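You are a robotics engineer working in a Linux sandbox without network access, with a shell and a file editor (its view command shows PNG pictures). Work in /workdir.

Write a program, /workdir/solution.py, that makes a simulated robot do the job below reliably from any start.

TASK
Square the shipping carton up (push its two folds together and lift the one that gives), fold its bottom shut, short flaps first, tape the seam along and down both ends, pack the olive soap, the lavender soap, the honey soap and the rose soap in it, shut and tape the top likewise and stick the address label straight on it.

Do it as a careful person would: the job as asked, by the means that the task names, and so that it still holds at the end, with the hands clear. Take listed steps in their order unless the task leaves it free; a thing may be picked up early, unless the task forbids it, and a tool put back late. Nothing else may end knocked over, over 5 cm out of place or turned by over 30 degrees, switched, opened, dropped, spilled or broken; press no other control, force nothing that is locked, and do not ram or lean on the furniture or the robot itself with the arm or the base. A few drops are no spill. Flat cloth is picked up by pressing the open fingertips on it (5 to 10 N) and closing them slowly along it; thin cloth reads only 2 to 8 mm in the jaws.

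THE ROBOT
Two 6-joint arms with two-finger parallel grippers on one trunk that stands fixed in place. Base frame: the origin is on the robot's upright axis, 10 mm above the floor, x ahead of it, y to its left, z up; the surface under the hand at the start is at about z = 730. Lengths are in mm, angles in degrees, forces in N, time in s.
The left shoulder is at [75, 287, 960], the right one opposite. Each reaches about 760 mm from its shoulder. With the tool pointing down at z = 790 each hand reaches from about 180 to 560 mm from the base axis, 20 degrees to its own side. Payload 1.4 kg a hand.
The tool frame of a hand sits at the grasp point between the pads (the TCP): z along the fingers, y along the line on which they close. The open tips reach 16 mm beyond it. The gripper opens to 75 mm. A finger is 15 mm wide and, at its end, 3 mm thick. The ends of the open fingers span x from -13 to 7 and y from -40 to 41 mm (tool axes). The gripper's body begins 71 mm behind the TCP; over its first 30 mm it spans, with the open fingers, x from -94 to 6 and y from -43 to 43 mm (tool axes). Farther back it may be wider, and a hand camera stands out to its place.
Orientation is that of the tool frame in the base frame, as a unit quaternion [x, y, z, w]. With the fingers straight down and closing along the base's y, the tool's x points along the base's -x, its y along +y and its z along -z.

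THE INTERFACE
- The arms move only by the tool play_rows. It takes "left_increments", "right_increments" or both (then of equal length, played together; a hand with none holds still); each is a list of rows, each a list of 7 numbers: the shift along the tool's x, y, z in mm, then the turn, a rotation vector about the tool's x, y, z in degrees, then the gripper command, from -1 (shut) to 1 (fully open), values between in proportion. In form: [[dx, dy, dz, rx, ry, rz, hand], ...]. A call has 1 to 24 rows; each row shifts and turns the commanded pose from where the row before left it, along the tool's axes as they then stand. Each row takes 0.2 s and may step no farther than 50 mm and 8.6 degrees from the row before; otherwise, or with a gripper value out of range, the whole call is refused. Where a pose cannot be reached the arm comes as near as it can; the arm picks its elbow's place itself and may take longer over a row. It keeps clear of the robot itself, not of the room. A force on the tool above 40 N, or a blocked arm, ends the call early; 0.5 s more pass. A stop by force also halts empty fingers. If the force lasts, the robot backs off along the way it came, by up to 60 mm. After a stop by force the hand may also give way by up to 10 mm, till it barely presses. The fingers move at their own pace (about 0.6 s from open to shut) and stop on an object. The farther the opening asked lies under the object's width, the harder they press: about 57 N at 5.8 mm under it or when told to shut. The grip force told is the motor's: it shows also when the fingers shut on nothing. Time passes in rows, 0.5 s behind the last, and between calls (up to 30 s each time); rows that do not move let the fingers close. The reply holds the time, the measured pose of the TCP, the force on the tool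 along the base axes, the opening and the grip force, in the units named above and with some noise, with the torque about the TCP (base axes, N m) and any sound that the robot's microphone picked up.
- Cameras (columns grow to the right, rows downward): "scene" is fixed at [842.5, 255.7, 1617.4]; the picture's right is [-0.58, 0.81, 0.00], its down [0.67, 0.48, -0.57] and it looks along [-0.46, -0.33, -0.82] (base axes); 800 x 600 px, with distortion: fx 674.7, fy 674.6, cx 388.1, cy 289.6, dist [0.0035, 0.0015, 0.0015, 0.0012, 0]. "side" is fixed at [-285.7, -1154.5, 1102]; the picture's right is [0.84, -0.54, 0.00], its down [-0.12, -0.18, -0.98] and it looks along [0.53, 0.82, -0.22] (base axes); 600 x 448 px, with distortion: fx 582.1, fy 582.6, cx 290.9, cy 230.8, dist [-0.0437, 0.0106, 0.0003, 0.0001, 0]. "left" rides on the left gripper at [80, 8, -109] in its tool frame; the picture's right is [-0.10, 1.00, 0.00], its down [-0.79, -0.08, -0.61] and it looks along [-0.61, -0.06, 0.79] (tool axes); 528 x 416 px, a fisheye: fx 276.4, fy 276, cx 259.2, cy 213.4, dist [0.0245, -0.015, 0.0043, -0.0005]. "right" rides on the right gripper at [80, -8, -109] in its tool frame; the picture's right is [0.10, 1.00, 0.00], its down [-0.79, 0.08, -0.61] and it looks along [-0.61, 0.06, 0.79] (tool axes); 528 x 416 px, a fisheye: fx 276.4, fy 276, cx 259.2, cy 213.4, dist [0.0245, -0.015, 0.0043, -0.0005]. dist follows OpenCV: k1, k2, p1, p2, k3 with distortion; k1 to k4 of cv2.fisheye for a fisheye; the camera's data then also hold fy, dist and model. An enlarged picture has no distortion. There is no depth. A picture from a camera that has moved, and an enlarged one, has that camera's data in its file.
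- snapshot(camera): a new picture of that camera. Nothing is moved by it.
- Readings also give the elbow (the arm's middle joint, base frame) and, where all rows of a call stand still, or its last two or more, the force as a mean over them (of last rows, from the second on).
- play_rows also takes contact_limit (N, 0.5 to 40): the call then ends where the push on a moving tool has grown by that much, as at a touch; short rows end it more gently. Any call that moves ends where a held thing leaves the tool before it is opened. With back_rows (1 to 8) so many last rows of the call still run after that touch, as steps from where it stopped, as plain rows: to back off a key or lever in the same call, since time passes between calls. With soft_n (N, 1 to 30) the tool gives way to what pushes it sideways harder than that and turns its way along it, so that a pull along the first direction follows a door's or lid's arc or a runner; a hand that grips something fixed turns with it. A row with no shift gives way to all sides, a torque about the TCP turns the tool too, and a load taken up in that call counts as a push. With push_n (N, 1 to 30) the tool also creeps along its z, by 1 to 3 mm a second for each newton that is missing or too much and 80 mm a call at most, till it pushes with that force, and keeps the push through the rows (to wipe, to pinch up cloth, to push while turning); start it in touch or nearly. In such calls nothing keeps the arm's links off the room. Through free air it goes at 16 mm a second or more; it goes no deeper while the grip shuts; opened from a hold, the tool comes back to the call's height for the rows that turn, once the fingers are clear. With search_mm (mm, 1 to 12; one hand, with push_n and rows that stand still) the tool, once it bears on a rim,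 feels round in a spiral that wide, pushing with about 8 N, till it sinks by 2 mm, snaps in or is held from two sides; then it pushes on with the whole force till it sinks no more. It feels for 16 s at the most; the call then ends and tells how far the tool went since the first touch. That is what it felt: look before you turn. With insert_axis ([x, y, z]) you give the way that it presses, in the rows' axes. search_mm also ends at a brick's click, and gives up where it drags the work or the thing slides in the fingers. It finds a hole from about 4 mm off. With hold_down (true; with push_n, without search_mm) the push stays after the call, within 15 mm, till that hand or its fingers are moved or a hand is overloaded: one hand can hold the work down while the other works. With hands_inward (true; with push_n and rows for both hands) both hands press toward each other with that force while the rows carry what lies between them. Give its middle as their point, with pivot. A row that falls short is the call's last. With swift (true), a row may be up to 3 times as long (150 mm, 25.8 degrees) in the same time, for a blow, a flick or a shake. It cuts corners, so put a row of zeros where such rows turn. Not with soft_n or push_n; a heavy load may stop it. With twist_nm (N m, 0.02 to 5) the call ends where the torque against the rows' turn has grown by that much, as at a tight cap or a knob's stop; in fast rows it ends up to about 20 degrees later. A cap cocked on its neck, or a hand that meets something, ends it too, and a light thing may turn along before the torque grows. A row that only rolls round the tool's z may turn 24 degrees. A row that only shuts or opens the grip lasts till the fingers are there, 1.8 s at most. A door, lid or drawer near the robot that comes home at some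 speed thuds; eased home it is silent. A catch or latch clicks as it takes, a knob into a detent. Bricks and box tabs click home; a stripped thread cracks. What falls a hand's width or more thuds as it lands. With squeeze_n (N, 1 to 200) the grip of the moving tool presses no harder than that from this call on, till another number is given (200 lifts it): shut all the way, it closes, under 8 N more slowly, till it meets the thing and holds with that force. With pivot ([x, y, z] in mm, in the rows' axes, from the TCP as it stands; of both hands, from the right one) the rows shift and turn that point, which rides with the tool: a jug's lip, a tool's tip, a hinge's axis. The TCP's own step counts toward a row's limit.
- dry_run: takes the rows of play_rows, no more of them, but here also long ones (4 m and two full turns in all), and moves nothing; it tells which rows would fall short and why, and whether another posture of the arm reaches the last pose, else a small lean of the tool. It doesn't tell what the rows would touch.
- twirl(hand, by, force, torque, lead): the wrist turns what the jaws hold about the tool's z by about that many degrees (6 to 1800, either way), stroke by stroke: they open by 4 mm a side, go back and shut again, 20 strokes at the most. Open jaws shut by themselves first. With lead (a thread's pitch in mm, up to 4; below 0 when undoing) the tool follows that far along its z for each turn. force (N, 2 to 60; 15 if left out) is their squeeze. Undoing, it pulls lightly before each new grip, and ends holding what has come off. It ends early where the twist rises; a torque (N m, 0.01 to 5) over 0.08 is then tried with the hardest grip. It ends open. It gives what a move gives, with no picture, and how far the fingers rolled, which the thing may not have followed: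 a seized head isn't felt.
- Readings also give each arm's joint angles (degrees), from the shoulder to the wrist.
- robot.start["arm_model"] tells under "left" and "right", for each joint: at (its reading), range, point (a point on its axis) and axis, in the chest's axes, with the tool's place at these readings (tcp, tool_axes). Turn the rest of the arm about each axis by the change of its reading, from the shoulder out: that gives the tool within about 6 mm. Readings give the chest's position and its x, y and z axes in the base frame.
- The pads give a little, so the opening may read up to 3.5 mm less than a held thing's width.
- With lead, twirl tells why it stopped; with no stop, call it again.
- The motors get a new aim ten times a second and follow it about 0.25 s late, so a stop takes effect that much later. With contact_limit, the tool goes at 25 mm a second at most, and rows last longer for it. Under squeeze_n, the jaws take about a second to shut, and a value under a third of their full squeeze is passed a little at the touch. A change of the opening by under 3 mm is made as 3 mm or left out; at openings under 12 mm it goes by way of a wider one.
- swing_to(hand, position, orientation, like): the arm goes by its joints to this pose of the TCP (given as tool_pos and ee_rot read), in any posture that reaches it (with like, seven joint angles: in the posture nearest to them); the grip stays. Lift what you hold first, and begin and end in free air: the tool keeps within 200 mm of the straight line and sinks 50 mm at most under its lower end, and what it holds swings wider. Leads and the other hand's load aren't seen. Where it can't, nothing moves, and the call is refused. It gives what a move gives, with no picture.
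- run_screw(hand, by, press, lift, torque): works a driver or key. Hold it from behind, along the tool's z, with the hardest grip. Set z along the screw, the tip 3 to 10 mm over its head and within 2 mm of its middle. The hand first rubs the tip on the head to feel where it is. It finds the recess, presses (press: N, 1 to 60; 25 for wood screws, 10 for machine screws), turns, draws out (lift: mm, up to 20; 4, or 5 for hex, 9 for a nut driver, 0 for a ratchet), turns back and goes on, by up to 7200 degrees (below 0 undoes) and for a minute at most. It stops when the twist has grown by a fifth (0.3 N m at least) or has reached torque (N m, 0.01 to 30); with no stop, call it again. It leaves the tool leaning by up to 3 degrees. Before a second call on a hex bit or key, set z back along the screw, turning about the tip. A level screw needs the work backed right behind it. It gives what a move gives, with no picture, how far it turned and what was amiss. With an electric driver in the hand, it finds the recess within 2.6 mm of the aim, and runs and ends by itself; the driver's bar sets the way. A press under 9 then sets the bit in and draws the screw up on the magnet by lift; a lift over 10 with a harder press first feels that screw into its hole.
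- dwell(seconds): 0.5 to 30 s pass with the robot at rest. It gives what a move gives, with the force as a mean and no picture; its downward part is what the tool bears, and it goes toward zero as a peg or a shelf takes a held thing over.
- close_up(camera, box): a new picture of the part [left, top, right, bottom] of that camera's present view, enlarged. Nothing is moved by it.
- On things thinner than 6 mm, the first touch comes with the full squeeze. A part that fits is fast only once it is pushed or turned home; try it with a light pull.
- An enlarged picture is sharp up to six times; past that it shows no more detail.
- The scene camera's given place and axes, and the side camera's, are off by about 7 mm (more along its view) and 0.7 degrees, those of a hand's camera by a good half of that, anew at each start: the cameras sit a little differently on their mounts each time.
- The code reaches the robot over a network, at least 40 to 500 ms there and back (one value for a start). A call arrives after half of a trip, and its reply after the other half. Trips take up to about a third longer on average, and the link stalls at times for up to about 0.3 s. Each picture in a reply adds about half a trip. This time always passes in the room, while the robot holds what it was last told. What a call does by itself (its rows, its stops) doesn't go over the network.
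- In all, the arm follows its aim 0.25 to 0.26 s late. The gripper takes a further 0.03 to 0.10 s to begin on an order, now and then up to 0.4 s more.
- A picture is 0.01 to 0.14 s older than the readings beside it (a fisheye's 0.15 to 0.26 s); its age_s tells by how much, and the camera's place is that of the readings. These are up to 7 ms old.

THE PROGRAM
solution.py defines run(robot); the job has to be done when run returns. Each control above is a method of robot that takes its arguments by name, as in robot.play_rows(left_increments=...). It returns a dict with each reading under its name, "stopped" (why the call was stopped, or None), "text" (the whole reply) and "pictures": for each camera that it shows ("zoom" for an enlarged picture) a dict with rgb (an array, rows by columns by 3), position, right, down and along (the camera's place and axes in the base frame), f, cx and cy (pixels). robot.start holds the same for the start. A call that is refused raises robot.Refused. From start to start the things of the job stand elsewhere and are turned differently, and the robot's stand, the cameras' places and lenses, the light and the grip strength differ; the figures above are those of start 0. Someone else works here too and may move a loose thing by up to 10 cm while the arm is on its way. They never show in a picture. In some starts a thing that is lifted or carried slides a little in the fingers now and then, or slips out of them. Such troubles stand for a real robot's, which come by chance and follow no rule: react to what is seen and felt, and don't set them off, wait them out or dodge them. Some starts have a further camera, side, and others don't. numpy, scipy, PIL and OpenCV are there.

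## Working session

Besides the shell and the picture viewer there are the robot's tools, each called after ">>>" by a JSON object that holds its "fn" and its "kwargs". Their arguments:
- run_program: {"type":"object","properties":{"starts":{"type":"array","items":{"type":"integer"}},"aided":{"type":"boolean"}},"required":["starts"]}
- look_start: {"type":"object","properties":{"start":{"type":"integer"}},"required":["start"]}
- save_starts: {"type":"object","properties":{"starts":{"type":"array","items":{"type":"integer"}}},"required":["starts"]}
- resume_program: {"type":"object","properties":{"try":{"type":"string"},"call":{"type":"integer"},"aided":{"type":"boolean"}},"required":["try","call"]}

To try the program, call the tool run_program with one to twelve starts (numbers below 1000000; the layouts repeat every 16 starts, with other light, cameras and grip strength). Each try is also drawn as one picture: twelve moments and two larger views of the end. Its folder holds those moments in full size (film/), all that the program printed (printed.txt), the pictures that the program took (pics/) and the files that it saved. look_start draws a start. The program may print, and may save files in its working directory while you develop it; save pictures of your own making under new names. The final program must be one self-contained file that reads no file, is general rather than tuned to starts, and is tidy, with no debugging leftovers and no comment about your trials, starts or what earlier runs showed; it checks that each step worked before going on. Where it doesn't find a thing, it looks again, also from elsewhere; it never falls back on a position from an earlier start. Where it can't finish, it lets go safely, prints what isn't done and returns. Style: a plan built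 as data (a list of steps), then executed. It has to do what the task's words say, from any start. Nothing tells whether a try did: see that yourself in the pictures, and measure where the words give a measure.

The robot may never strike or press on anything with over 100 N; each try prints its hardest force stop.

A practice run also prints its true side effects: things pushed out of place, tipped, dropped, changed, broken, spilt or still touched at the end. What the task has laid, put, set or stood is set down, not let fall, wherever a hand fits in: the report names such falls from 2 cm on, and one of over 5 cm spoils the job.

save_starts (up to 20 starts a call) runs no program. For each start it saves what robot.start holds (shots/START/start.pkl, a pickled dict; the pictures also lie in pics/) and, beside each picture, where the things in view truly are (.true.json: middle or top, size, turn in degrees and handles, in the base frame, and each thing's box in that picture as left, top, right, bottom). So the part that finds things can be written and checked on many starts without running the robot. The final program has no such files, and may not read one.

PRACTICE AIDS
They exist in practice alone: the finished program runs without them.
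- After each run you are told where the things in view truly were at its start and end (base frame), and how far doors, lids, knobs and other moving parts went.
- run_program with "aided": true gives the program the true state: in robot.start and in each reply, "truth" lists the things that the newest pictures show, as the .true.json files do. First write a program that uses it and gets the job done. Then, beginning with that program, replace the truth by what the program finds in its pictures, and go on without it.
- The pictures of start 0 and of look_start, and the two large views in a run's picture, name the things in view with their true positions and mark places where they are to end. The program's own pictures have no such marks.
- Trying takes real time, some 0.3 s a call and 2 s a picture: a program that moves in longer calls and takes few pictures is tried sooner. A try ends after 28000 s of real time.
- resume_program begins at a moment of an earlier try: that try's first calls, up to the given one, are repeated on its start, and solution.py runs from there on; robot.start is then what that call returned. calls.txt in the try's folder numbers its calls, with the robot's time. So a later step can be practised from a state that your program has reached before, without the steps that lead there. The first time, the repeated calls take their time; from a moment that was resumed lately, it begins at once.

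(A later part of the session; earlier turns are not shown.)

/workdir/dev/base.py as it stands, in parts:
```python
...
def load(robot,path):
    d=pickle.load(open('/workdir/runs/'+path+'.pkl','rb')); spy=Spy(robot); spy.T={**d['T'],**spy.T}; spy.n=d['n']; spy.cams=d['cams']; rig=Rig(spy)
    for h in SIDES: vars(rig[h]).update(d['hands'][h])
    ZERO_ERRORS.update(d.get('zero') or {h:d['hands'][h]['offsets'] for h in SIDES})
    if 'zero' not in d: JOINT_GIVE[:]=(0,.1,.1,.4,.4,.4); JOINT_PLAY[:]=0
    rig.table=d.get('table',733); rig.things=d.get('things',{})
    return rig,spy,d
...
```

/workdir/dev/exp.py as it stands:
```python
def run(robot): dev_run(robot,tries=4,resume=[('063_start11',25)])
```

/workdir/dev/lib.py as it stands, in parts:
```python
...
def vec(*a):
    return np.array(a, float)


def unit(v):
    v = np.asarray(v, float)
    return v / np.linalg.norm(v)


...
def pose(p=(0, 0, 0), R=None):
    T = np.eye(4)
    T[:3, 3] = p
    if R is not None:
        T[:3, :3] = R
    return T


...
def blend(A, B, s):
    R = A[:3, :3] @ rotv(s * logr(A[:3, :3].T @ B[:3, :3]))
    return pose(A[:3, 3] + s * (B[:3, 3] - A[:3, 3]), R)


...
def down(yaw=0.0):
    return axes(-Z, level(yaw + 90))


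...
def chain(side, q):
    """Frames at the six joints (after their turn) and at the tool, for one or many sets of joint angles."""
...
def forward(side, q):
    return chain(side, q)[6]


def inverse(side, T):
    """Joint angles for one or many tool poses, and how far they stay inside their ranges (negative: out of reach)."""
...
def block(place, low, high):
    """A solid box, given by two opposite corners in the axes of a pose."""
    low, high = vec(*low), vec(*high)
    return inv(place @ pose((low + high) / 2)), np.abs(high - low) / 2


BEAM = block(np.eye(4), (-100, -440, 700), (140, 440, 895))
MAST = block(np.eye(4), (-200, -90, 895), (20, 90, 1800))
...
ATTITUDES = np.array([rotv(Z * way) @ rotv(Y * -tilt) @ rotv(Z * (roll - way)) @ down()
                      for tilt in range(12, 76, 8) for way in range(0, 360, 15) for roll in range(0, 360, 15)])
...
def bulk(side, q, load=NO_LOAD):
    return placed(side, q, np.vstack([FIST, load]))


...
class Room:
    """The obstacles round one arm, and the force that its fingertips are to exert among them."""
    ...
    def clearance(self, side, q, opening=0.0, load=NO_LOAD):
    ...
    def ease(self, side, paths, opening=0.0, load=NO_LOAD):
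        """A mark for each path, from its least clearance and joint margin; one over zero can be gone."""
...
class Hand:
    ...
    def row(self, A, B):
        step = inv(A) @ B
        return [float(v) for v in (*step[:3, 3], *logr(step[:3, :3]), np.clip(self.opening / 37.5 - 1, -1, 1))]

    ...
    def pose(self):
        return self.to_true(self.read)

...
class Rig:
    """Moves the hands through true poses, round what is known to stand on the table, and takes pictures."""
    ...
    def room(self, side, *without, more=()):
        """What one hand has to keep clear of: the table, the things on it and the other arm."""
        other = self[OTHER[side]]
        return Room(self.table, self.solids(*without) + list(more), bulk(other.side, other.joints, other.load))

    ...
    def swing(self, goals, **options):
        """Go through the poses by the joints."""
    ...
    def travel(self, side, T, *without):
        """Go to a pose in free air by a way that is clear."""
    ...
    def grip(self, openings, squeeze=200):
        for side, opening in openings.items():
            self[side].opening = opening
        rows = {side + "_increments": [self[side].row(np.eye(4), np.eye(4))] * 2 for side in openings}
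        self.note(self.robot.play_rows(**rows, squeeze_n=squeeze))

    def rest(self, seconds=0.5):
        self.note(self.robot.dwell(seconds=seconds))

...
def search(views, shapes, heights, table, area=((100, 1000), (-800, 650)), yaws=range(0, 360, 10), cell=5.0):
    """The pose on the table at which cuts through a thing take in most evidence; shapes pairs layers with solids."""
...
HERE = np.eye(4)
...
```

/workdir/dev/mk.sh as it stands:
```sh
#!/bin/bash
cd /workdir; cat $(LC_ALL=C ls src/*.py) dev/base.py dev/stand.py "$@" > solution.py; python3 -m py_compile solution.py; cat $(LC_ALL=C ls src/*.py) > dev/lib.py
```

```bash
cd /workdir && cat dev/base.py | sed -n 1,200p | cut -c1-260 | head -50; for s in 73 69 70 76 74 67; do echo "== $s"; grep -n -B4 "TROUBLE" runs/068_start$s/log.txt | cut -c1-230 | head -12; done
```

```text
import pickle, time, os, sys, traceback
np.set_printoptions(precision=1, suppress=True, linewidth=200)
_LOG = open('log.txt', 'w') if not os.environ.get('OFFLINE') else sys.stdout
def log(*a):
    print(*a, file=_LOG); _LOG.flush()

class Spy:
    """dev wrapper: counts calls, keeps truth, saves debug pictures"""
    def __init__(s, robot):
        s.r=robot; s.start=robot.start; s.Refused=robot.Refused; s.n=0; s.T={}; s.k=0; s.cams={}; s.moved=-1; s.see(robot.start)
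    def see(s,r):
        for t in r.get('truth',[]): s.T[t['name'].replace('shipping carton','').strip() or 'front wall']=dict(t,n=s.n)
    def __getattr__(s,name):
        def call(**kw):
            s.n+=1; r=getattr(s.r,name)(**kw); s.see(r)
            if name=='play_rows': s.moved=s.n
            if name in('play_rows','dwell'):
                extra=[l for l in r['text'].split('\n') if not l.startswith(('left_','right_','chest','time_s','left joints','right joints','stops so far','hardest'))]
                if extra and 'as much as was asked' not in extra[0]: log(f'  [{s.n}]',' / '.join(extra).replace(' hand out of reach, approached as far as the arm can',' SHORT').replace('the arm would meet the ','').replace('the force on the tool changed by as 
            return r
        return call
    def zoom(s, cam, p, size, tag=''):
        if cam not in s.cams: s.cams[cam] = s.start['pictures'][cam] if cam in s.start['pictures'] else s.snapshot(camera=cam)['pictures'][cam]
        c = s.cams[cam]; d = np.asarray(p) - c['position']; z = d @ c['along']
        u, v = c['cx'] + c['f'] * (d @ c['right'])/z, c['cy'] + c['f'] * (d @ c['down'])/z; r = c['f'] * size / z / 2
        H,W=c['rgb'].shape[:2]; r=min(r,W/2-2); u=np.clip(u,r,W-r); v=np.clip(v,.75*r,H-.75*r)
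        s.save(s.close_up(camera=cam,box=[int(a) for a in (u - r, v - .75 * r, u + r, v + .75 * r)])['pictures']['zoom']['rgb'],cam+'_'+tag)
    def save(s,rgb,tag):
        cv2.imwrite(f'{s.k:03d}_{tag}.png',rgb[...,::-1]); s.k+=1
    def carton(s, tag=''):
        f=s.T.get('front wall',{}); g=lambda n:f"{s.T[n]['now']:.0f}" if n in s.T and s.T[n]['n']>=s.n-1 else '?'
        log('  T',tag, *([I(f['centre']), f['yaw'], f['tilt']] if f.get('n',-9)>=s.n-1 else []),'W',g('left wall'),g('back wall'),*[e[0]+' '+','.join(g(f'{k} {e} flap') for k in ('left','right','front','back')) for e in ('bottom','top')])
def I(v): return ','.join(str(int(round(a))) for a in v)
def show(rig,tag,hs=SIDES):
    log(f'[{rig.robot.n}]',tag,*[f"|{h[0]} {I(rig[h].pose[:3,3])} e{I(rig[h].read[:3,3]-rig[h].aim[:3,3])} {apart(rig[h].read,rig[h].aim)[1]:.0f}d F{I(rig[h].force)} M{I(rig[h].moment*100)} w{rig[h].width}" for h in ([hs] if isinstance(hs,str) else hs)])
def keep(rig,name,**more):
    rig.rest()
    pickle.dump(dict(hands={h:vars(rig[h]) for h in SIDES},zero=ZERO_ERRORS,table=rig.table,things=rig.things,T=rig.robot.T,cams=rig.robot.cams,n=rig.robot.n,**more),open(name+'.pkl','wb'))
def load(robot,path):
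    d=pickle.load(open('/workdir/runs/'+path+'.pkl','rb')); spy=Spy(robot); spy.T={**d['T'],**spy.T}; spy.n=d['n']; spy.cams=d['cams']; rig=Rig(spy)
    for h in SIDES: vars(rig[h]).update(d['hands'][h])
    ZERO_ERRORS.update(d.get('zero') or {h:d['hands'][h]['offsets'] for h in SIDES})
    if 'zero' not in d: JOINT_GIVE[:]=(0,.1,.1,.4,.4,.4); JOINT_PLAY[:]=0
    rig.table=d.get('table',733); rig.things=d.get('things',{})
    return rig,spy,d
tip=touching
def true_things(rig):
    for n,t in rig.robot.T.items():
        if 'soap' in n or 'feeder' in n:
== 73
51-  [239] right SHORT: row 1 (row 1: other arm; short by 8.0 mm and 0.0 degrees)
52-  [240] right SHORT: row 1 (row 1: other arm; short by 8.0 mm and 0.0 degrees)
53-  [241] right SHORT: row 1 (row 1: other arm; short by 8.0 mm and 0.0 degrees)
54-  [242] right SHORT: row 1 (row 1: other arm; short by 7.0 mm and 0.0 degrees)
55:TROUBLE [242] an arm cannot follow its way @tape>draw>move
--
81-  [304] right SHORT: row 1 (row 1: other arm; short by 9.0 mm and 2.0 degrees)
82-  [305] right SHORT: row 1 (row 1: other arm; short by 9.0 mm and 2.0 degrees)
83-  [306] right SHORT: row 1 (row 1: other arm; short by 9.0 mm and 2.0 degrees)
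84-  [307] right SHORT: row 1 (row 1: other arm; short by 9.0 mm and 2.0 degrees)
85:TROUBLE [307] an arm cannot follow its way @tape>draw>move
--
== 69
66-  [320] right SHORT: row 1 (row 1: other arm; short by 8.0 mm and 1.0 degrees)
67-  [321] right SHORT: row 1 (row 1: other arm; short by 8.0 mm and 1.0 degrees)
68-  [322] right SHORT: row 1 (row 1: other arm; short by 8.0 mm and 1.0 degrees)
69-  [323] right SHORT: row 1 (row 1: other arm; short by 7.0 mm and 1.0 degrees)
70:TROUBLE [323] an arm cannot follow its way @tape>draw>move
--
96-  [384] right SHORT: row 1 (row 1: other arm; short by 10.0 mm and 3.0 degrees)
97-  [385] right SHORT: row 1 (row 1: other arm; short by 8.0 mm and 2.0 degrees)
98-  [386] right SHORT: row 1 (row 1: other arm; short by 9.0 mm and 2.0 degrees)
99-  [387] right SHORT: row 1 (row 1: other arm; short by 8.0 mm and 2.0 degrees)
100:TROUBLE [387] an arm cannot follow its way @tape>draw>move
--
== 70
85-  [376] right SHORT: row 1 (row 1: robot's body; short by 10.0 mm and 7.0 degrees)
86-  [377] right SHORT: row 1 (row 1: robot's body; short by 10.0 mm and 7.0 degrees)
87-  [378] right SHORT: row 1 (row 1: robot's body; short by 10.0 mm and 7.0 degrees)
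88-  [379] right SHORT: row 1 (row 1: robot's body; short by 10.0 mm and 7.0 degrees)
89:TROUBLE [379] an arm cannot follow its way @right_box>lift_flap>approach>travel>swing>move
--
108-  [404] right SHORT: row 1 (row 1: robot's body; short by 12.0 mm and 8.0 degrees)
109-  [405] right SHORT: row 1 (row 1: robot's body; short by 13.0 mm and 8.0 degrees)
110-  [406] right SHORT: row 1 (row 1: robot's body; short by 12.0 mm and 8.0 degrees)
111-  [407] right SHORT: row 1 (row 1: robot's body; short by 13.0 mm and 8.0 degrees)
112:TROUBLE [407] an arm cannot follow its way @right_box>lift_flap>approach>travel>swing>move
--
== 76
8-#2 [60] 104s move the soaps out of the way
9-  [63] lavender l d 0,0,0 q 96/1
10-  shift lavender l -> 440,410 -30
11-  [67] lavender l d -5,-51,-2 q 95/3
12:TROUBLE [67] the lavender has been moved @make_room>shift_soap>take_soap>hover
--
182-  [744] left SHORT: row 1 (row 1: other arm; short by 30.0 mm and 7.0 degrees)
183-  [745] left SHORT: row 1 (row 1: other arm; short by 31.0 mm and 7.0 degrees)
184-  [746] left SHORT: row 1 (row 1: other arm; short by 30.0 mm and 7.0 degrees)
185-  [747] left SHORT: row 1 (row 1: other arm; short by 30.0 mm and 7.0 degrees)
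186:TROUBLE [747] an arm cannot follow its way @stick_label>travel>swing>move
--
== 74
91-  [394] left SHORT: row 1 (row 1: other arm; short by 24.0 mm and 0.0 degrees)
92-  [395] left SHORT: row 1 (row 1: other arm; short by 23.0 mm and 0.0 degrees)
93-  [396] left SHORT: row 1 (row 1: other arm; short by 23.0 mm and 0.0 degrees)
94-  [397] left SHORT: row 1 (row 1: other arm; short by 23.0 mm and 0.0 degrees)
95:TROUBLE [397] an arm cannot follow its way @pack>leave_soap>move
== 67
96-  [422] left SHORT: row 1 (row 1: other arm; short by 16.0 mm and 0.0 degrees)
97-  [423] left SHORT: row 1 (row 1: other arm; short by 16.0 mm and 0.0 degrees)
98-  [424] left SHORT: row 1 (row 1: other arm; short by 16.0 mm and 0.0 degrees)
99-  [425] left SHORT: row 1 (row 1: other arm; short by 16.0 mm and 0.0 degrees)
100:TROUBLE [425] an arm cannot follow its way @pack>leave_soap>move
```

```bash
cd /workdir && cat src/ab_room.py; sed -n 100,182p src/a_kin.py; cat dev/exp_dry.py dev/t8.py
```

```text
# ---------------------------------------------------------------- keeping clear

class Trouble(Exception):
    """A step did not come out as it should."""


def check(fact, otherwise):
    if not fact:
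        raise Trouble(otherwise)


def block(place, low, high):
    """A solid box, given by two opposite corners in the axes of a pose."""
    low, high = vec(*low), vec(*high)
    return inv(place @ pose((low + high) / 2)), np.abs(high - low) / 2


BEAM = block(np.eye(4), (-100, -440, 700), (140, 440, 895))
MAST = block(np.eye(4), (-200, -90, 895), (20, 90, 1800))
BEAM_CORE = block(np.eye(4), (-100, -430, 835), (138, 430, 835))
NO_LOAD = np.zeros((0, 4))
FINGER = np.array([(6, 3, 16), (-6, 3, 16), (6, 6, 0), (-19, 6, 0), (6, 12, -16), (-14, 12, -16), (-34, 12, -16),
                   (7, 20, -33), (-20, 20, -33), (-52, 20, -33), (8, 28, -50), (-18, 28, -50), (-44, 28, -50),
                   (-72, 26, -44), (-94, 28, -52)], float)  # x, thickness, z
FINGERS = np.array([(x, s * y, z, 0) for x, thickness, z in FINGER for y in (0, thickness) for s in (-1, 1)])
PALM = np.array([(x, y, z, 0) for x in (-94, -68, -42, -16, 9) for y in (-43, 43) for z in (-68, -87)]
                + [(-44, 0, z, 30) for z in (-105, -135, -170)] + [(x, 0, -123, 9) for x in (5, 25, 45, 65)]
                + [(-78, 0, -90, 18), (-5, 0, -75, 14), (86, 0, -121, 22)], float)  # balls: x, y, z, radius
ARM = [(1, (0, 0, 90, 40)), (1, (0, 0, 180, 40)), (2, (0, 0, 0, 55)), (2, (-60, 0, 40, 40)), (2, (-60, 0, 95, 35)),
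       (2, (-60, 0, 145, 35)), (2, (-60, 0, 195, 35)), (3, (0, 30, 0, 38)), (3, (0, -30, 0, 38)),
       (3, (-62, 0, 74, 40)), (3, (-62, 0, 50, 38))]  # joint, ball
FIST = np.array([(0, 0, 0, 25), (-20, 0, -35, 42), (-20, 0, -70, 50), (-65, 0, -70, 50), (-44, 0, -120, 35),
                 (-44, 0, -165, 35), (35, 0, -123, 15), (86, 0, -121, 22)], float)
ATTITUDES = np.array([rotv(Z * way) @ rotv(Y * -tilt) @ rotv(Z * (roll - way)) @ down()
                      for tilt in range(12, 76, 8) for way in range(0, 360, 15) for roll in range(0, 360, 15)])


def fingertips(normal, slope=15):
    """Poses that touch a plane through the origin with the very tips of the shut fingers."""
    own = np.vstack([FINGERS, PALM])
    heights = normal @ ATTITUDES @ (own[:, :3] - TIP).T - own[:, 3]
    lowest = heights[:, :8].min(1)
    rise = (heights[:, 8:] - lowest[:, None]) / np.linalg.norm(own[8:, :3] - TIP, axis=1)
    return np.array([touching(-lowest[k] * normal, ATTITUDES[k]) for k in np.flatnonzero(rise.min(1) > sn(slope))])


def placed(side, q, own):
    """Centres and radii of the arm's balls and of those that ride with the tool, at one or many postures."""
    frames = chain(side, q)
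    tool = own[..., :3] @ np.swapaxes(frames[6][..., :3, :3], -1, -2) + frames[6][..., None, :3, 3]
    arm = np.stack([frames[j][..., :3, :3] @ ball[:3] + frames[j][..., :3, 3] for j, ball in ARM], axis=-2)
    return np.concatenate([tool, arm], axis=-2), np.r_[own.reshape(-1, *own.shape[-2:])[0, :, 3], [ball[3] for _, ball in ARM]]


def bulk(side, q, load=NO_LOAD):
    return placed(side, q, np.vstack([FIST, load]))


def sweep(side, poses, load=NO_LOAD):
    centres, radii = bulk(side, inverse(side, np.array(poses))[0], load)
    return centres.reshape(-1, 3), np.tile(radii, len(centres))


def hidden(eyes, points, balls):
    """Whether a ball lies between each eye and each point."""
    line = points - eyes[..., None, :]
    off = balls[0] - eyes[..., None, :]
    length = (line**2).sum(-1)[..., None]
    both = line @ np.swapaxes(off, -1, -2)
    s = np.clip(both / length, 0, 1)
    return ((off**2).sum(-1)[..., None, :] - 2 * s * both + s * s * length < balls[1]**2).any(-1)


def distance(points, solids):
    """How far points lie outside the nearest of the solids (negative: inside)."""
    least = np.full(np.shape(points)[:-1], 999.0)
    for inside, half in solids:
        d = np.abs(apply(inside, points)) - half
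        least = np.minimum(least, np.linalg.norm(np.maximum(d, 0), axis=-1) + np.minimum(d.max(-1), 0))
    return least


def off_body(points, radii):
    """How far an arm's balls stay outside the zone that the robot keeps free round its beam."""
    return (distance(points, [BEAM_CORE]) - 30 - np.maximum(radii, 22)).min(-1)


def lattice(low, high, gap=45):
    return np.array(list(product(*(np.linspace(a, b, 2 + int((b - a) / gap)) for a, b in zip(low, high)))))


def carried(poses, points):
    """Points given in the axes of a pose, at each of many poses."""
    poses = np.asarray(poses)
    return np.asarray(points, float) @ np.swapaxes(poses[..., :3, :3], -1, -2) + poses[..., None, :3, 3]


class Room:
    """The obstacles round one arm, and the force that its fingertips are to exert among them."""

    def __init__(self, table, solids, other=None, push=None):
        self.table, self.solids, self.other, self.push = table, solids, other, push

    def clearance(self, side, q, opening=0.0, load=NO_LOAD):
        own = np.vstack([FINGERS, PALM, load])
        spread = np.zeros(own.shape)
        spread[:len(FINGERS), 1] = np.resize((-0.5, 0.5), len(FINGERS))
        points, radii = placed(side, q, own + np.multiply.outer(opening, spread))
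        least = np.minimum((distance(points, self.solids) - radii).min(-1), off_body(points, radii))
        # The table's height is known better than the rest, and the fingertips may touch it.
        least = np.minimum(least, 3 * (points[..., 16:, 2] - radii[16:] - self.table).min(-1))
        if self.push is not None:  # The robot keeps the pose that is asked for off itself, not the one that results.
            q = leaned(side, q, [(self.push, TIP)])
            least = np.minimum(least, off_body(*placed(side, q, own)))
        if self.other is not None:
            points, radii = bulk(side, q, load)
            gaps = np.linalg.norm(points[..., None, :] - self.other[0], axis=-1) - self.other[1] - radii[:, None]
            least = np.minimum(least, gaps.min((-1, -2)))
        return least

    def ease(self, side, paths, opening=0.0, load=NO_LOAD):
        """A mark for each path, from its least clearance and joint margin; one over zero can be gone."""
        q, margin = inverse(side, np.asarray(paths))
        marks = 1.5 * margin.min(-1)
        fit = marks > 0
        if fit.any():
            both = np.stack([marks[fit], self.clearance(side, q[fit], opening, load).min(-1)])
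            marks[fit] = np.minimum(both, 18).min(0) + 0.1 * np.minimum(both, 30).min(0) + 0.02 * np.minimum(both, 50).sum(0)
        return marks

    def choose(self, side, paths, what, opening=0.0, load=NO_LOAD, dislike=0.0, judged=slice(None)):
        """The easiest of some paths, judged by all or some of their poses."""
        paths = np.asarray(paths)
        marks = self.ease(side, paths[:, judged], opening, load)
        if marks.max() < 1:
            raise Trouble(f"the {side} hand has no clear way to {what}")
        return paths[np.where(marks < 1, -999, marks - dislike).argmax()]

    def route(self, side, start, end, opening, load):
        """Poses to go through by the joints, from one pose to another."""
        ends = [start, end]
        near = [shift(0, 0, up) @ T @ shift(0, 0, -back) for T in ends for up, back in
                ((0, 60), (0, 130), (70, 0), (150, 0), (240, 0), (100, 80))]
        near += [pose(70 * level(way) + 80 * Z) @ T for T in ends for way in range(0, 360, 90)]
        q, margin = inverse(side, np.array(ends + near))
        high = [(a, *rest) for a in (q[0, 0], q[1, 0], 0) for rest in ((-5, 85, 55, 0, 0), (-25, 115, 45, 0, 0))]
        raised = [np.clip(a - lift, JOINT_LOW + 5, JOINT_HIGH - 5) for a in q[:2]
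                  for lift in (vec(0, 15, 0, 0, 0, 0), vec(0, 35, 0, 0, 0, 0))]
        nodes = np.vstack([q[:2], q[2:][margin[2:] > 5], high, raised])
        wanted = min(25, self.clearance(side, q[:2], opening, load).min() - 1)
        costs = np.abs((nodes[:, None] - nodes) * (1.5, 1.5, 1, 1, 1, 1)).max(-1) + 8
        least = np.full(costs.shape, np.nan)
        while True:
            before = dijkstra(costs, indices=0, return_predecessors=True)[1]
            way = [1]
            while way[0] != 0:
                way.insert(0, before[way[0]])
            untried = [(a, b) for a, b in zip(way, way[1:]) if np.isnan(least[a, b])]
            if not untried:
                break
            for a, b in untried:
                steps = np.linspace(nodes[a], nodes[b], int(costs[a, b] / 2))
                least[a, b] = self.clearance(side, steps, opening, load).min()
                costs[a, b] += 20 * max(0, wanted - least[a, b]) + 1000 * (least[a, b] < min(wanted, 2) - 3)
        if least[way[:-1], way[1:]].min() < min(wanted, 2) - 3:
            raise Trouble(f"the {side} hand finds no clear way")
        return forward(side, nodes[way[1:]])

TIP = (0, 0, 16)


def touching(p, R, own=TIP):
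    """The tool pose with these axes that has one of the tool's own points at p."""
    return pose(p - R @ vec(*own), R)


ARM_BASE = {"left": vec(60, 300, 960), "right": vec(60, -300, 960)}
LINKS = np.array([[20, 0, 0], [0, 0, 264], [-60, 0, 245], [0, 0, 74], [0, 0, 0], [44, 0, 166.3]], float)
JOINT_AXES = np.array([Z, Y, Y, Y, -X, Z])
JOINT_LOW = vec(-148, -88, 2, -88, -88, -118)
JOINT_HIGH = vec(148, 118, 175, 88, 88, 118)
ZERO_ERRORS = {side: np.zeros(6) for side in SIDES}  # true less read joint angles; the calibration fills them in


def from_base(side, poses):
    return np.linalg.norm((poses[..., :3, 3] - ARM_BASE[side])[..., :2], axis=-1)


def joints_read(side, reading):
    q = reading[side + "_joint angles"]
    s = 1 if side == "right" else -1
    return vec(s * q[0], q[1], q[3], q[4], s * (90 - q[5]), s * q[6])


def joints_told(side, q):
    s = 1 if side == "right" else -1
    return [float(v) for v in (s * q[0], q[1], 0, q[2], q[3], 90 - s * q[4], s * q[5])]


def hinge(axis, angles):
    """Rotation matrices about one axis, for an array of angles in degrees."""
    a = np.radians(angles)[..., None, None]
    K = np.array([[0, -axis[2], axis[1]], [axis[2], 0, -axis[0]], [-axis[1], axis[0], 0]])
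    return np.eye(3) + np.sin(a) * K + (1 - np.cos(a)) * (K @ K)


def chain(side, q):
    """Frames at the six joints (after their turn) and at the tool, for one or many sets of joint angles."""
    q = np.asarray(q, float)
    frames = np.tile(np.eye(4), (7, *q.shape[:-1], 1, 1))
    p, R = ARM_BASE[side], np.eye(3)
    for j in range(7):
        if j < 6:
            R = R @ hinge(JOINT_AXES[j], q[..., j])
        frames[j, ..., :3, :3], frames[j, ..., :3, 3] = R, p
        p = p + R @ LINKS[min(j, 5)]
    return frames


def forward(side, q):
    return chain(side, q)[6]


def inverse(side, T):
    """Joint angles for one or many tool poses, and how far they stay inside their ranges (negative: out of reach)."""
    R = T[..., :3, :3]
    w = T[..., :3, 3] - R @ LINKS[5] - ARM_BASE[side]
    q1 = np.degrees(np.arctan2(w[..., 1], w[..., 0]))
    R = hinge(Z, -q1) @ R
    q5 = np.degrees(np.arcsin(np.clip(R[..., 1, 2], -1, 1)))
    pitch = (np.arctan2(R[..., 0, 2], R[..., 2, 2]) + 0.5) % (2 * np.pi) - 0.5
    r = np.hypot(w[..., 0], w[..., 1]) - 20 - 74 * np.sin(pitch)
    h = w[..., 2] - 74 * np.cos(pitch)
    d, a, b = np.hypot(r, h), 264.0, math.hypot(245, 60)
    bend = np.arccos(np.clip((d * d - a * a - b * b) / (2 * a * b), -1, 1))
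    q2 = np.degrees(np.arctan2(r, h) - np.arctan2(b * np.sin(bend), a + b * np.cos(bend)))
    q3 = np.degrees(bend + math.atan2(60, 245))
    pitch = np.degrees(pitch)
    R = hinge(X, q5) @ hinge(Y, -pitch) @ R
    q = np.stack([q1, q2, q3, pitch - q2 - q3, q5, np.degrees(np.arctan2(R[..., 1, 0], R[..., 0, 0]))], axis=-1)
    read = q - ZERO_ERRORS[side]
    return q, np.minimum(np.minimum(read - JOINT_LOW, JOINT_HIGH - read).min(-1), (a + b - d - 8) / 2)


LINK_MASS = vec(0.15, 1.47, 0.98, 0.47, 0.40, 0.75)
LINK_MIDDLE = np.array([[10, 0, 0], [0, 0, 132], [-54, 0, 122], [0, 0, 55], [-35, 0, 3], [0, 0, 75]], float)
JOINT_GIVE = vec(0, 0.03, 0.04, 0.28, 0.42, 0)
JOINT_PLAY = vec(0, 0, 0, 0.07, 0.07, 0)


def run(robot):
    rig=Rig(robot); rng=np.random.default_rng(1); h=rig['left']; out=[]
    rig.swing({'right':forward('right',vec(-40,-20,110,65,0,0))})
    rig.swing({'left':pose((430,60,900),down(-30))})
    A=ATTITUDES; n=0; t0=time.time()
    while n<450 and time.time()-t0<500:
        T=pose((420,rng.uniform(-200,250),rng.choice([rng.uniform(740,780),rng.uniform(780,940)])),A[rng.integers(len(A))])
        P=np.array([shift(-8*k)@T for k in range(45)]); q,m=inverse('left',P); c=Room(0,[BEAM]).clearance('left',q)
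        k=np.flatnonzero(c<60)
        if not len(k) or c[0]<45: continue
        a=k[0]; b=min(a+23,45); e=np.flatnonzero(c<-15)
        if not len(e): continue
        b=min(b,e[0]+1)
        if m[a:b].min()<3: continue
        mid=np.array([blend(h.aim,P[a],s) for s in np.linspace(0,1,15)]); q2,m2=inverse('left',mid)
        if m2.min()<3 or Room(0,[BEAM]).clearance('left',q2).min()<40: continue
        W=[h.aim,*P[a:b]]; t=robot.dry_run(left_increments=[h.row(X_,Y_) for X_,Y_ in zip(W,W[1:])])['text']; out.append((P[a:b],t)); n+=1
    pickle.dump(out,open('dry.pkl','wb'))
from f import *
D=pickle.load(open('../runs/058_start11/dry.pkl','rb'))
own=np.vstack([FINGERS,PALM]); H=[];N=[]
for P,t in D:
    m=re.search(r'row (\d+)',t)
    if m and 'every row' not in t:
        if 'body' not in t: continue
        k=int(m[1])-1
        if k==0: continue
        s=float(re.search(r'short by ([\d.]+)',t)[1]); H.append(shift(min(s,8))@P[k])
    else: N.append(P[-1])
H=np.array(H);N=np.array(N)
if __name__=='__main__':
  im=np.full((760,1100,3),255,np.uint8)
  for A,hit in((H,1),(N,0)):
    q=inverse('left',A)[0]; p,r=placed('left',q,own); d=distance(p,[BEAM])-r
    for k in range(len(A)):
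        j=d[k].argmin(); c=p[k,j]; cam=j==len(own)-1
        cv2.putText(im,f"{d[k,j]:.0f}" if hit else 'x',(int(550-c[1]*1.4),int((0 if cam else 380)+(1000-c[2])*1.15)),0,.38,(0,0,200) if hit and d[k,j]>12 else (0,0,0))
  for o in(0,380):
    for z in range(700,1001,50): cv2.putText(im,str(z),(0,int(o+(1000-z)*1.15)),0,.4,(200,0,0))
  for y in range(-300,301,100): cv2.putText(im,str(y),(int(550-y*1.4),755),0,.4,(200,0,0))
  cv2.imwrite('/workdir/dev/m.png',im)
```

```bash
cd /workdir && ls runs/068_start74 | grep -v "^rec_\|^s[0-9]\|^[0-9][0-9][0-9]_" ; sed -n 388,392p runs/068_start74/calls.txt | cut -c1-250; grep -n "SHORT" runs/068_start*/log.txt | grep -v "row 1 (row 1" | cut -c10-170 | head -40; python3 - <<'E'
import pickle
D=pickle.load(open('/workdir/runs/058_start11/dry.pkl','rb'))
for P,t in D[:3]: print(repr(t[:400]))
E
```

```text
calls.txt
film
film.png
log.txt
pics
printed.txt
solution.py
388 685.6 s close_up
389 687.2 s play_rows
390 689.0 s play_rows
391 689.8 s play_rows
392 690.8 s play_rows
start64/log.txt:42:  [242] right SHORT: row 4 (row 4: joint 4 at its end (1 is at the shoulder); short by 13.0 mm and 5.0 degrees)
start67/log.txt:91:  [412] left SHORT: row 10 (row 10: other arm; short by 7.0 mm and 2.0 degrees)
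start67/log.txt:93:  [419] left SHORT: row 7 (row 7: other arm; short by 11.0 mm and 0.0 degrees)
start69/log.txt:44:  [256] right SHORT: row 5 (row 5: joint 4 at its end (1 is at the shoulder); short by 7.0 mm and 0.0 degrees)
start69/log.txt:63:  [317] right SHORT: row 2 (row 2: other arm; short by 5.0 mm and 4.0 degrees)
start69/log.txt:71:  [327] right SHORT: row 6 (row 6: other arm; short by 10.0 mm and 0.0 degrees)
start69/log.txt:101:  [391] right SHORT: row 5 (row 5: other arm; short by 5.0 mm and 0.0 degrees)
start69/log.txt:131:  [455] right SHORT: row 5 (row 5: other arm; short by 4.0 mm and 0.0 degrees)
start69/log.txt:162:  [519] right SHORT: row 5 (row 5: other arm; short by 10.0 mm and 0.0 degrees)
start70/log.txt:60:  [302] right SHORT: row 5 (row 5: other arm; short by 6.0 mm and 0.0 degrees)
start70/log.txt:82:  [373] right SHORT: row 13 (row 13: robot's body; short by 6.0 mm and 4.0 degrees)
start70/log.txt:105:  [401] right SHORT: row 18 (row 18: robot's body; short by 8.0 mm and 3.0 degrees)
start70/log.txt:128:  [429] right SHORT: row 11 (row 11: robot's body; short by 5.0 mm and 3.0 degrees)
start70/log.txt:151:  [456] left SHORT: row 24 (row 24: other arm; short by 13.0 mm and 0.0 degrees)
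start73/log.txt:48:  [236] right SHORT: row 3 (row 3: other arm; short by 8.0 mm and 0.0 degrees)
start73/log.txt:72:  [296] right SHORT: row 24 (row 24: other arm; short by 4.0 mm and 0.0 degrees) / heard: rip, rip, rip
start73/log.txt:87:  [312] right SHORT: row 7 (row 7: other arm; short by 7.0 mm and 0.0 degrees)
start74/log.txt:87:  [385] left SHORT: row 20 (row 20: other arm; short by 15.0 mm and 4.0 degrees)
start74/log.txt:88:  [391] left SHORT: row 6 (row 6: other arm; short by 4.0 mm and 0.0 degrees)
start76/log.txt:60:  [283] right SHORT: row 5 (row 5: other arm; short by 6.0 mm and 0.0 degrees)
start76/log.txt:179:  [741] left SHORT: row 11 (row 11: other arm; short by 15.0 mm and 2.0 degrees)
"left hand would fall short: row 14, 19, 20 (row 14: the arm would meet the robot's body; short by 3.0 mm and 0.0 degrees; no clear posture reaches the last pose from here)"
"left hand would fall short: row 20, 21, 22, 23 (row 20: the arm would meet the robot's body; short by 8.0 mm and 0.0 degrees; no clear posture reaches the last pose from here; it does with the tool turned by [-24.0, 16.0, -10.0] degrees about the base axes)"
'every row is in reach'
```

```bash
cd /workdir && cat > dev/exp_dry2.py <<'E'

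def run(robot):
    rig=Rig(robot); rng=np.random.default_rng(int(abs(robot.start['left_tool_pos'][0])*10)); h=rig['left']; out=[]
    rig.table=840; rig.things['far']=[block(HERE,(660,-900,0),(1200,900,1030))]
    home=pose((330,330,1000),down(10))
    rig.swing({'right':forward('right',vec(-20,-20,110,65,0,0))}); rig.swing({'left':home})
    A=ATTITUDES; t0=time.time()
    def sample(side,lo,hi):
        while True:
            T=np.array([pose(rng.uniform(lo,hi),A[rng.integers(len(A))]) for _ in range(30)]); q,m=inverse(side,T)
            if m.max()>8: return T[np.flatnonzero(m>8)[0]]
    while len(out)<900 and time.time()-t0<900:
        R=sample('right',(250,-300,880),(600,120,1150))
        if rig.room('right').ease('right',[[R]],75)[0]<20: continue
        try: rig.travel('right',R)
        except Trouble: continue
        rig.grip({'left':rng.choice([0,75]),'right':rng.choice([0,75])}); rig.rest(); room=Room(0,[],bulk('right',rig['right'].joints)); n=0
        for _ in range(400):
            T=sample('left',(250,-200,760),(620,200,1150)); d=unit(rng.normal(size=3)+(0,-1,0))
            P=np.array([pose(8*k*d)@T for k in range(-25,25)]); q,m=inverse('left',P); c=room.clearance('left',q); e=np.flatnonzero(c<-15)
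            if not len(e) or e[0]<10: continue
            b=e[0]+1; a=max(0,b-23)
            if m[a:b].min()<3 or c[a]<55 or Room(0,[BEAM,MAST]).clearance('left',q[a:b]).min()<50: continue
            mid=np.array([blend(h.aim,P[a],s) for s in np.linspace(0,1,15)]); q2,m2=inverse('left',mid)
            if m2.min()<3 or room.clearance('left',q2).min()<50: continue
            W=[h.aim,*P[a:b]]; t=robot.dry_run(left_increments=[h.row(X_,Y_) for X_,Y_ in zip(W,W[1:])])['text']; out.append((P[a:b],t,rig['right'].aim,rig['right'].joints,h.width,rig['right'].width)); n+=1
            if n==10: break
    pickle.dump(out,open('dry.pkl','wb')); print(len(out))
E
dev/mk.sh dev/exp_dry2.py
```

```text
(no output)
```

>>> {"fn": "run_program", "kwargs": {"starts": [9,25], "aided": true}}

```text
start 9: the program ran to its end; ended at 668 s after 1210 calls; force stops 0; side effects: none; picture: runs/069_start9/film.png
truly, at the start (base frame, mm): olive soap middle [471.0, 233.0, 764.0], turned -67.0 degrees; shipping carton inside top [427.0, 37.0, 826.0], turned -77.0 degrees; lavender soap middle [287.0, 339.0, 764.0], turned -73.0 degrees; honey soap middle [432.0, 400.0, 764.0], turned 10.0 degrees; rose soap middle [332.0, 203.0, 764.0], turned -107.0 degrees; address label middle [553.0, 299.0, 823.0], turned -77.0 degrees; shipping carton front bottom flap middle [384.0, 27.0, 750.0], turned to 0.0 degrees (shut 90.0, open 0.0); shipping carton left bottom flap middle [380.0, 62.0, 756.0], turned to 0.0 degrees (shut 90.0, open 0.0); shipping carton back bottom flap middle [419.0, -119.0, 759.0], turned to 0.0 degrees (shut 90.0, open 0.0); shipping carton left wall middle [458.0, 81.0, 756.0], turned to 2.0 degrees (shut 90.0, open 0.0); shipping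 carton right bottom flap middle [431.0, -152.0, 752.0], turned to -0.0 degrees (shut 90.0, open 0.0); shipping carton back wall middle [501.0, -99.0, 759.0], turned to 178.0 degrees (shut 90.0, open 0.0); shipping carton right wall middle [509.0, -134.0, 752.0], turned to 2.0 degrees (shut 90.0, open 0.0); shipping carton left top flap middle [536.0, 99.0, 756.0], turned to 0.0 degrees (shut 90.0, open 0.0); shipping carton front top flap middle [548.0, 66.0, 750.0], turned to 0.0 degrees (shut 90.0, open 0.0); shipping carton back top flap middle [582.0, -80.0, 759.0], turned to 0.0 degrees (shut 90.0, open 0.0)
truly, at the end (base frame, mm): olive soap middle [471.0, 233.0, 764.0], turned -67.0 degrees; shipping carton inside top [427.0, 37.0, 826.0], turned -77.0 degrees; lavender soap middle [287.0, 339.0, 764.0], turned -73.0 degrees; honey soap middle [432.0, 400.0, 764.0], turned 10.0 degrees; rose soap middle [332.0, 203.0, 764.0], turned -107.0 degrees; address label middle [553.0, 299.0, 823.0], turned -77.0 degrees; shipping carton back bottom flap middle [419.0, -119.0, 759.0], turned to 0.0 degrees (shut 90.0, open 0.0); shipping carton front bottom flap middle [384.0, 27.0, 750.0], turned to 0.0 degrees (shut 90.0, open 0.0); shipping carton right bottom flap middle [431.0, -152.0, 752.0], turned to -0.0 degrees (shut 90.0, open 0.0); shipping carton left bottom flap middle [380.0, 62.0, 756.0], turned to 0.0 degrees (shut 90.0, open 0.0); shipping carton back wall middle [501.0, -99.0, 759.0], turned to 178.0 degrees (shut 90.0, open 0.0); shipping carton right wall middle [509.0, -134.0, 752.0], turned to 2.0 degrees (shut 90.0, open 0.0); shipping carton left wall middle [458.0, 81.0, 756.0], turned to 2.0 degrees (shut 90.0, open 0.0); shipping carton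 back top flap middle [582.0, -80.0, 759.0], turned to 0.0 degrees (shut 90.0, open 0.0); shipping carton front top flap middle [548.0, 66.0, 750.0], turned to 0.0 degrees (shut 90.0, open 0.0); shipping carton right top flap middle [587.0, -115.0, 752.0], turned to -0.0 degrees (shut 90.0, open 0.0)
truly, parts that move: shipping carton front bottom flap turns from 90 (shut) to 0 (open) degrees: 0 at the start, 0 to 0 on the way, 0 at the end; shipping carton left bottom flap turns from 90 (shut) to 0 (open) degrees: 0 at the start, 0 to 0 on the way, 0 at the end; shipping carton back bottom flap turns from 90 (shut) to 0 (open) degrees: 0 at the start, 0 to 0 on the way, 0 at the end; shipping carton left wall turns from 90 (shut) to 0 (open) degrees: 2 at the start, 2 to 2 on the way, 2 at the end; shipping carton right bottom flap turns from 90 (shut) to 0 (open) degrees: -0 at the start, -0 to -0 on the way, -0 at the end; shipping carton back wall turns from 90 (shut) to 0 (open) degrees: 178 at the start, 178 to 178 on the way, 178 at the end; shipping carton right wall turns from 90 (shut) to 0 (open) degrees: 2 at the start, 2 to 2 on the way, 2 at the end; shipping carton left top flap turns from 90 (shut) to 0 (open) degrees: 0 at the start, 0 to 0 on the way, 0 at the end
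905

start 25: the program ran to its end; ended at 828 s after 1203 calls; force stops 0; side effects: none; picture: runs/069_start25/film.png
truly, at the start (base frame, mm): shipping carton middle [466.0, 47.0, 735.0], turned -77.0 degrees; olive soap middle [471.0, 233.0, 750.0], turned -67.0 degrees; shipping carton inside top [427.0, 37.0, 812.0], turned -77.0 degrees; lavender soap middle [287.0, 339.0, 750.0], turned -73.0 degrees; honey soap middle [432.0, 400.0, 750.0], turned 10.0 degrees; rose soap middle [332.0, 203.0, 750.0], turned -107.0 degrees; address label middle [553.0, 299.0, 808.0], turned -77.0 degrees; shipping carton left bottom flap middle [380.0, 62.0, 741.0], turned to 0.0 degrees (shut 90.0, open 0.0); shipping carton front bottom flap middle [384.0, 27.0, 735.0], turned to 0.0 degrees (shut 90.0, open 0.0); shipping carton back bottom flap middle [419.0, -119.0, 744.0], turned to 0.0 degrees (shut 90.0, open 0.0); shipping carton left wall middle [458.0, 81.0, 741.0], turned to 2.0 degrees (shut 90.0, open 0.0); shipping carton right bottom flap middle [431.0, -152.0, 737.0], turned to -0.0 degrees (shut 90.0, open 0.0); label feeder middle [590.0, 308.0, 771.0], turned -77.0 degrees; shipping carton back wall middle [501.0, -99.0, 744.0], turned to 178.0 degrees (shut 90.0, open 0.0); shipping carton right wall middle [509.0, -134.0, 737.0], turned to 2.0 degrees (shut 90.0, open 0.0); shipping carton left top flap middle [536.0, 99.0, 741.0], turned to 0.0 degrees (shut 90.0, open 0.0)
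truly, at the end (base frame, mm): shipping carton middle [466.0, 47.0, 735.0], turned -77.0 degrees; olive soap middle [471.0, 233.0, 750.0], turned -67.0 degrees; shipping carton inside top [427.0, 37.0, 812.0], turned -77.0 degrees; lavender soap middle [287.0, 339.0, 750.0], turned -73.0 degrees; honey soap middle [432.0, 400.0, 750.0], turned 10.0 degrees; rose soap middle [332.0, 203.0, 750.0], turned -107.0 degrees; address label middle [553.0, 299.0, 808.0], turned -77.0 degrees; shipping carton back bottom flap middle [419.0, -119.0, 744.0], turned to 0.0 degrees (shut 90.0, open 0.0); shipping carton right bottom flap middle [431.0, -152.0, 737.0], turned to -0.0 degrees (shut 90.0, open 0.0); shipping carton back wall middle [501.0, -99.0, 744.0], turned to 178.0 degrees (shut 90.0, open 0.0); shipping carton front bottom flap middle [384.0, 27.0, 735.0], turned to 0.0 degrees (shut 90.0, open 0.0); shipping carton right wall middle [509.0, -134.0, 737.0], turned to 2.0 degrees (shut 90.0, open 0.0); shipping carton left bottom flap middle [380.0, 62.0, 741.0], turned to 0.0 degrees (shut 90.0, open 0.0); shipping carton left wall middle [458.0, 81.0, 741.0], turned to 2.0 degrees (shut 90.0, open 0.0); shipping carton back top flap middle [582.0, -80.0, 744.0], turned to 0.0 degrees (shut 90.0, open 0.0); shipping carton right top flap middle [587.0, -115.0, 737.0], turned to -0.0 degrees (shut 90.0, open 0.0)
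truly, parts that move: shipping carton left bottom flap turns from 90 (shut) to 0 (open) degrees: 0 at the start, 0 to 0 on the way, 0 at the end; shipping carton front bottom flap turns from 90 (shut) to 0 (open) degrees: 0 at the start, 0 to 0 on the way, 0 at the end; shipping carton back bottom flap turns from 90 (shut) to 0 (open) degrees: 0 at the start, 0 to 0 on the way, 0 at the end; shipping carton left wall turns from 90 (shut) to 0 (open) degrees: 2 at the start, 2 to 2 on the way, 2 at the end; shipping carton right bottom flap turns from 90 (shut) to 0 (open) degrees: -0 at the start, -0 to -0 on the way, -0 at the end; shipping carton back wall turns from 90 (shut) to 0 (open) degrees: 178 at the start, 178 to 178 on the way, 178 at the end; shipping carton right wall turns from 90 (shut) to 0 (open) degrees: 2 at the start, 2 to 2 on the way, 2 at the end; shipping carton left top flap turns from 90 (shut) to 0 (open) degrees: 0 at the start, 0 to 0 on the way, 0 at the end
901
```

```bash
cd /workdir && dev/mk.sh dev/exp.py && cat > dev/t15.py <<'E'
from u import *
D=sum((pickle.load(open(p,'rb')) for p in glob.glob('/workdir/runs/069_*/dry.pkl')),[])
H=[];N=[];W=[];other=0
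for P,t,R,qr,wl,wr in D:
    m=re.search(r'\(row (\d+): (.*?); short by ([\d.]+)',t)
    if m:
        if 'other arm' not in m[2]: other+=1; continue
        k=int(m[1])-1
        if k==0: other+=1000; continue
        H.append((inverse('left',blend(P[k],P[k-1],min(float(m[3]),8)/8))[0],inverse('right',R)[0])); W.append((wl,wr))
    else: N.append((inverse('left',P[-1])[0],inverse('right',R)[0]))
H=np.array(H);N=np.array(N);W=np.array(W)
if __name__=='__main__':
    print(len(H),len(N),other)
    a,ra=bulk('left',H[:,0]); b,rb=bulk('right',H[:,1]); g=np.linalg.norm(a[:,:,None]-b[:,None],axis=-1)-ra[:,None]-rb; c=g.min((1,2)); print(np.percentile(c,(0,1,10,50,90,99,100)))
    ij=np.array([np.unravel_index(x.argmin(),x.shape) for x in g])
    for k in range(len(ra)):
        s=(ij==k).any(1)
        if s.sum()>3: print(k,s.sum(),np.percentile(c[s],(5,50,95,100)))
E
cd dev; python3 t15.py
```

```text
873 933 0
[-17.8 -17.  -13.   -5.   14.3  38.7  58.6]
0 132 [-14.8  -4.9  17.9  57.1]
1 86 [-13.9  -0.5  17.6  20.3]
2 94 [-15.3  -3.9  19.2  23.2]
3 280 [-14.9  -4.1  20.1  58.6]
4 12 [-14.5  -5.5  -2.1  -1.9]
5 63 [-13.5  -6.   12.7  22. ]
6 7 [-15.2 -11.2  -7.3  -7. ]
7 118 [-14.6  -7.2   6.2  26.3]
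10 22 [-9.6  5.5 48.1 53.3]
11 12 [19.7 38.1 57.8 58.6]
12 25 [-7.6  4.9 26.1 29.6]
13 33 [-12.3  -3.2  12.8  15.9]
14 11 [-8.8  2.2 13.3 13.3]
15 69 [-14.8  -5.6  12.8  18.3]
16 127 [-15.2  -5.7  12.1  19.4]
17 427 [-14.   -5.3  17.7  48.5]
18 178 [-14.6  -6.   17.2  38.1]
```

```bash
cd /workdir && cat > dev/t16.py <<'E'
from t15 import *
from scipy.optimize import least_squares
def segd(p,u,q,v):
    w=p-q; a=(u*u).sum(-1)+1e-9; b=(u*v).sum(-1); c=(v*v).sum(-1)+1e-9; d=(u*w).sum(-1); e=(v*w).sum(-1)
    s=np.clip((b*e-c*d)/(a*c-b*b+1e-6),0,1); t=np.clip((b*s+e)/c,0,1); s=np.clip((b*t-d)/a,0,1)
    return np.linalg.norm(w+s[...,None]*u-t[...,None]*v,axis=-1)
Q=np.vstack([H,N]); FL,FR=chain('left',Q[:,0]),chain('right',Q[:,1]); nh=len(H)
def gaps(J,x):
    x=x.reshape(-1,7); E=[]
    for F,m in((FL,vec(1,1,1)),(FR,vec(1,-1,1))):
        A=np.stack([F[j,:,:3,:3]@(c[:3]*m)+F[j,:,:3,3] for j,c in zip(J,x)],1); B=np.stack([F[j,:,:3,:3]@(c[3:6]*m)+F[j,:,:3,3] for j,c in zip(J,x)],1); E.append((A,B-A))
    return segd(E[0][0][:,:,None],E[0][1][:,:,None],E[1][0][:,None],E[1][1][:,None])-x[:,6,None]-x[:,6]
def fitit(J,x0,n=25):
    x0=np.array(x0,float).ravel()
    def res(x): g=gaps(J,x).min((1,2)); return np.r_[g[:nh],np.minimum(g[nh:],0),.02*(x-x0)]
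    r=least_squares(res,x0,loss='soft_l1',f_scale=2,max_nfev=n); g=gaps(J,r.x); ij=np.array([np.unravel_index(a.argmin(),a.shape) for a in g[:nh]]); g=g.min((1,2))
    for k,(j,c) in enumerate(zip(J,r.x.reshape(-1,7))): s=(ij==k).any(1); print(j,c,s.sum(),np.percentile(g[:nh][s],(5,95)) if s.any() else '')
    print(np.percentile(g[:nh],(0,1,10,50,90,99,100)),np.percentile(g[nh:],(0,1,10))); return r.x
if __name__=='__main__':
    fitit([1,2,3,6,6,6,6],[(0,0,0,0,0,264,50),(0,0,0,-60,0,245,50),(0,0,0,0,0,74,40),(-44,0,-166,-44,0,-100,40),(-44,-30,-85,-44,30,-85,40),(-10,0,-50,0,0,0,20),(80,0,-110,80,0,-120,25)],60)
E
cd dev; time python3 t16.py
```

```text
1 [ 28.3 123.7  73.4  43.4 -84.7 323.8  11.4] 61 [-15.8  20.1]
2 [-90.  -13.5 -26.8 -69.2 -38.3 262.5  15.7] 187 [-11.2  22.3]
3 [ 18.1   8.9 -26.1 -64.4   3.6  70.   42. ] 672 [-10.7  21. ]
6 [ -48.5   -1.2 -176.2  -20.2   10.6  -35.3   30.3] 169 [-6.4 24.2]
6 [-86.7 -43.6 -64.5 -85.9  44.1 -64.4   8.9] 233 [-10.3  19.8]
6 [  1.8 -52.9 -73.5   1.1  -4.5  19.2   1.3] 212 [-9.8 26.6]
6 [  96.6    7.9 -117.8   71.8    0.  -127.8    6. ] 100 [-6.5  9.7]
[-18.1 -15.3  -6.7   2.3  17.8  30.6  58.2] [-21.4 -14.4  -6.3]
real	0m43.248s
user	0m41.914s
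sys	0m6.845s
```

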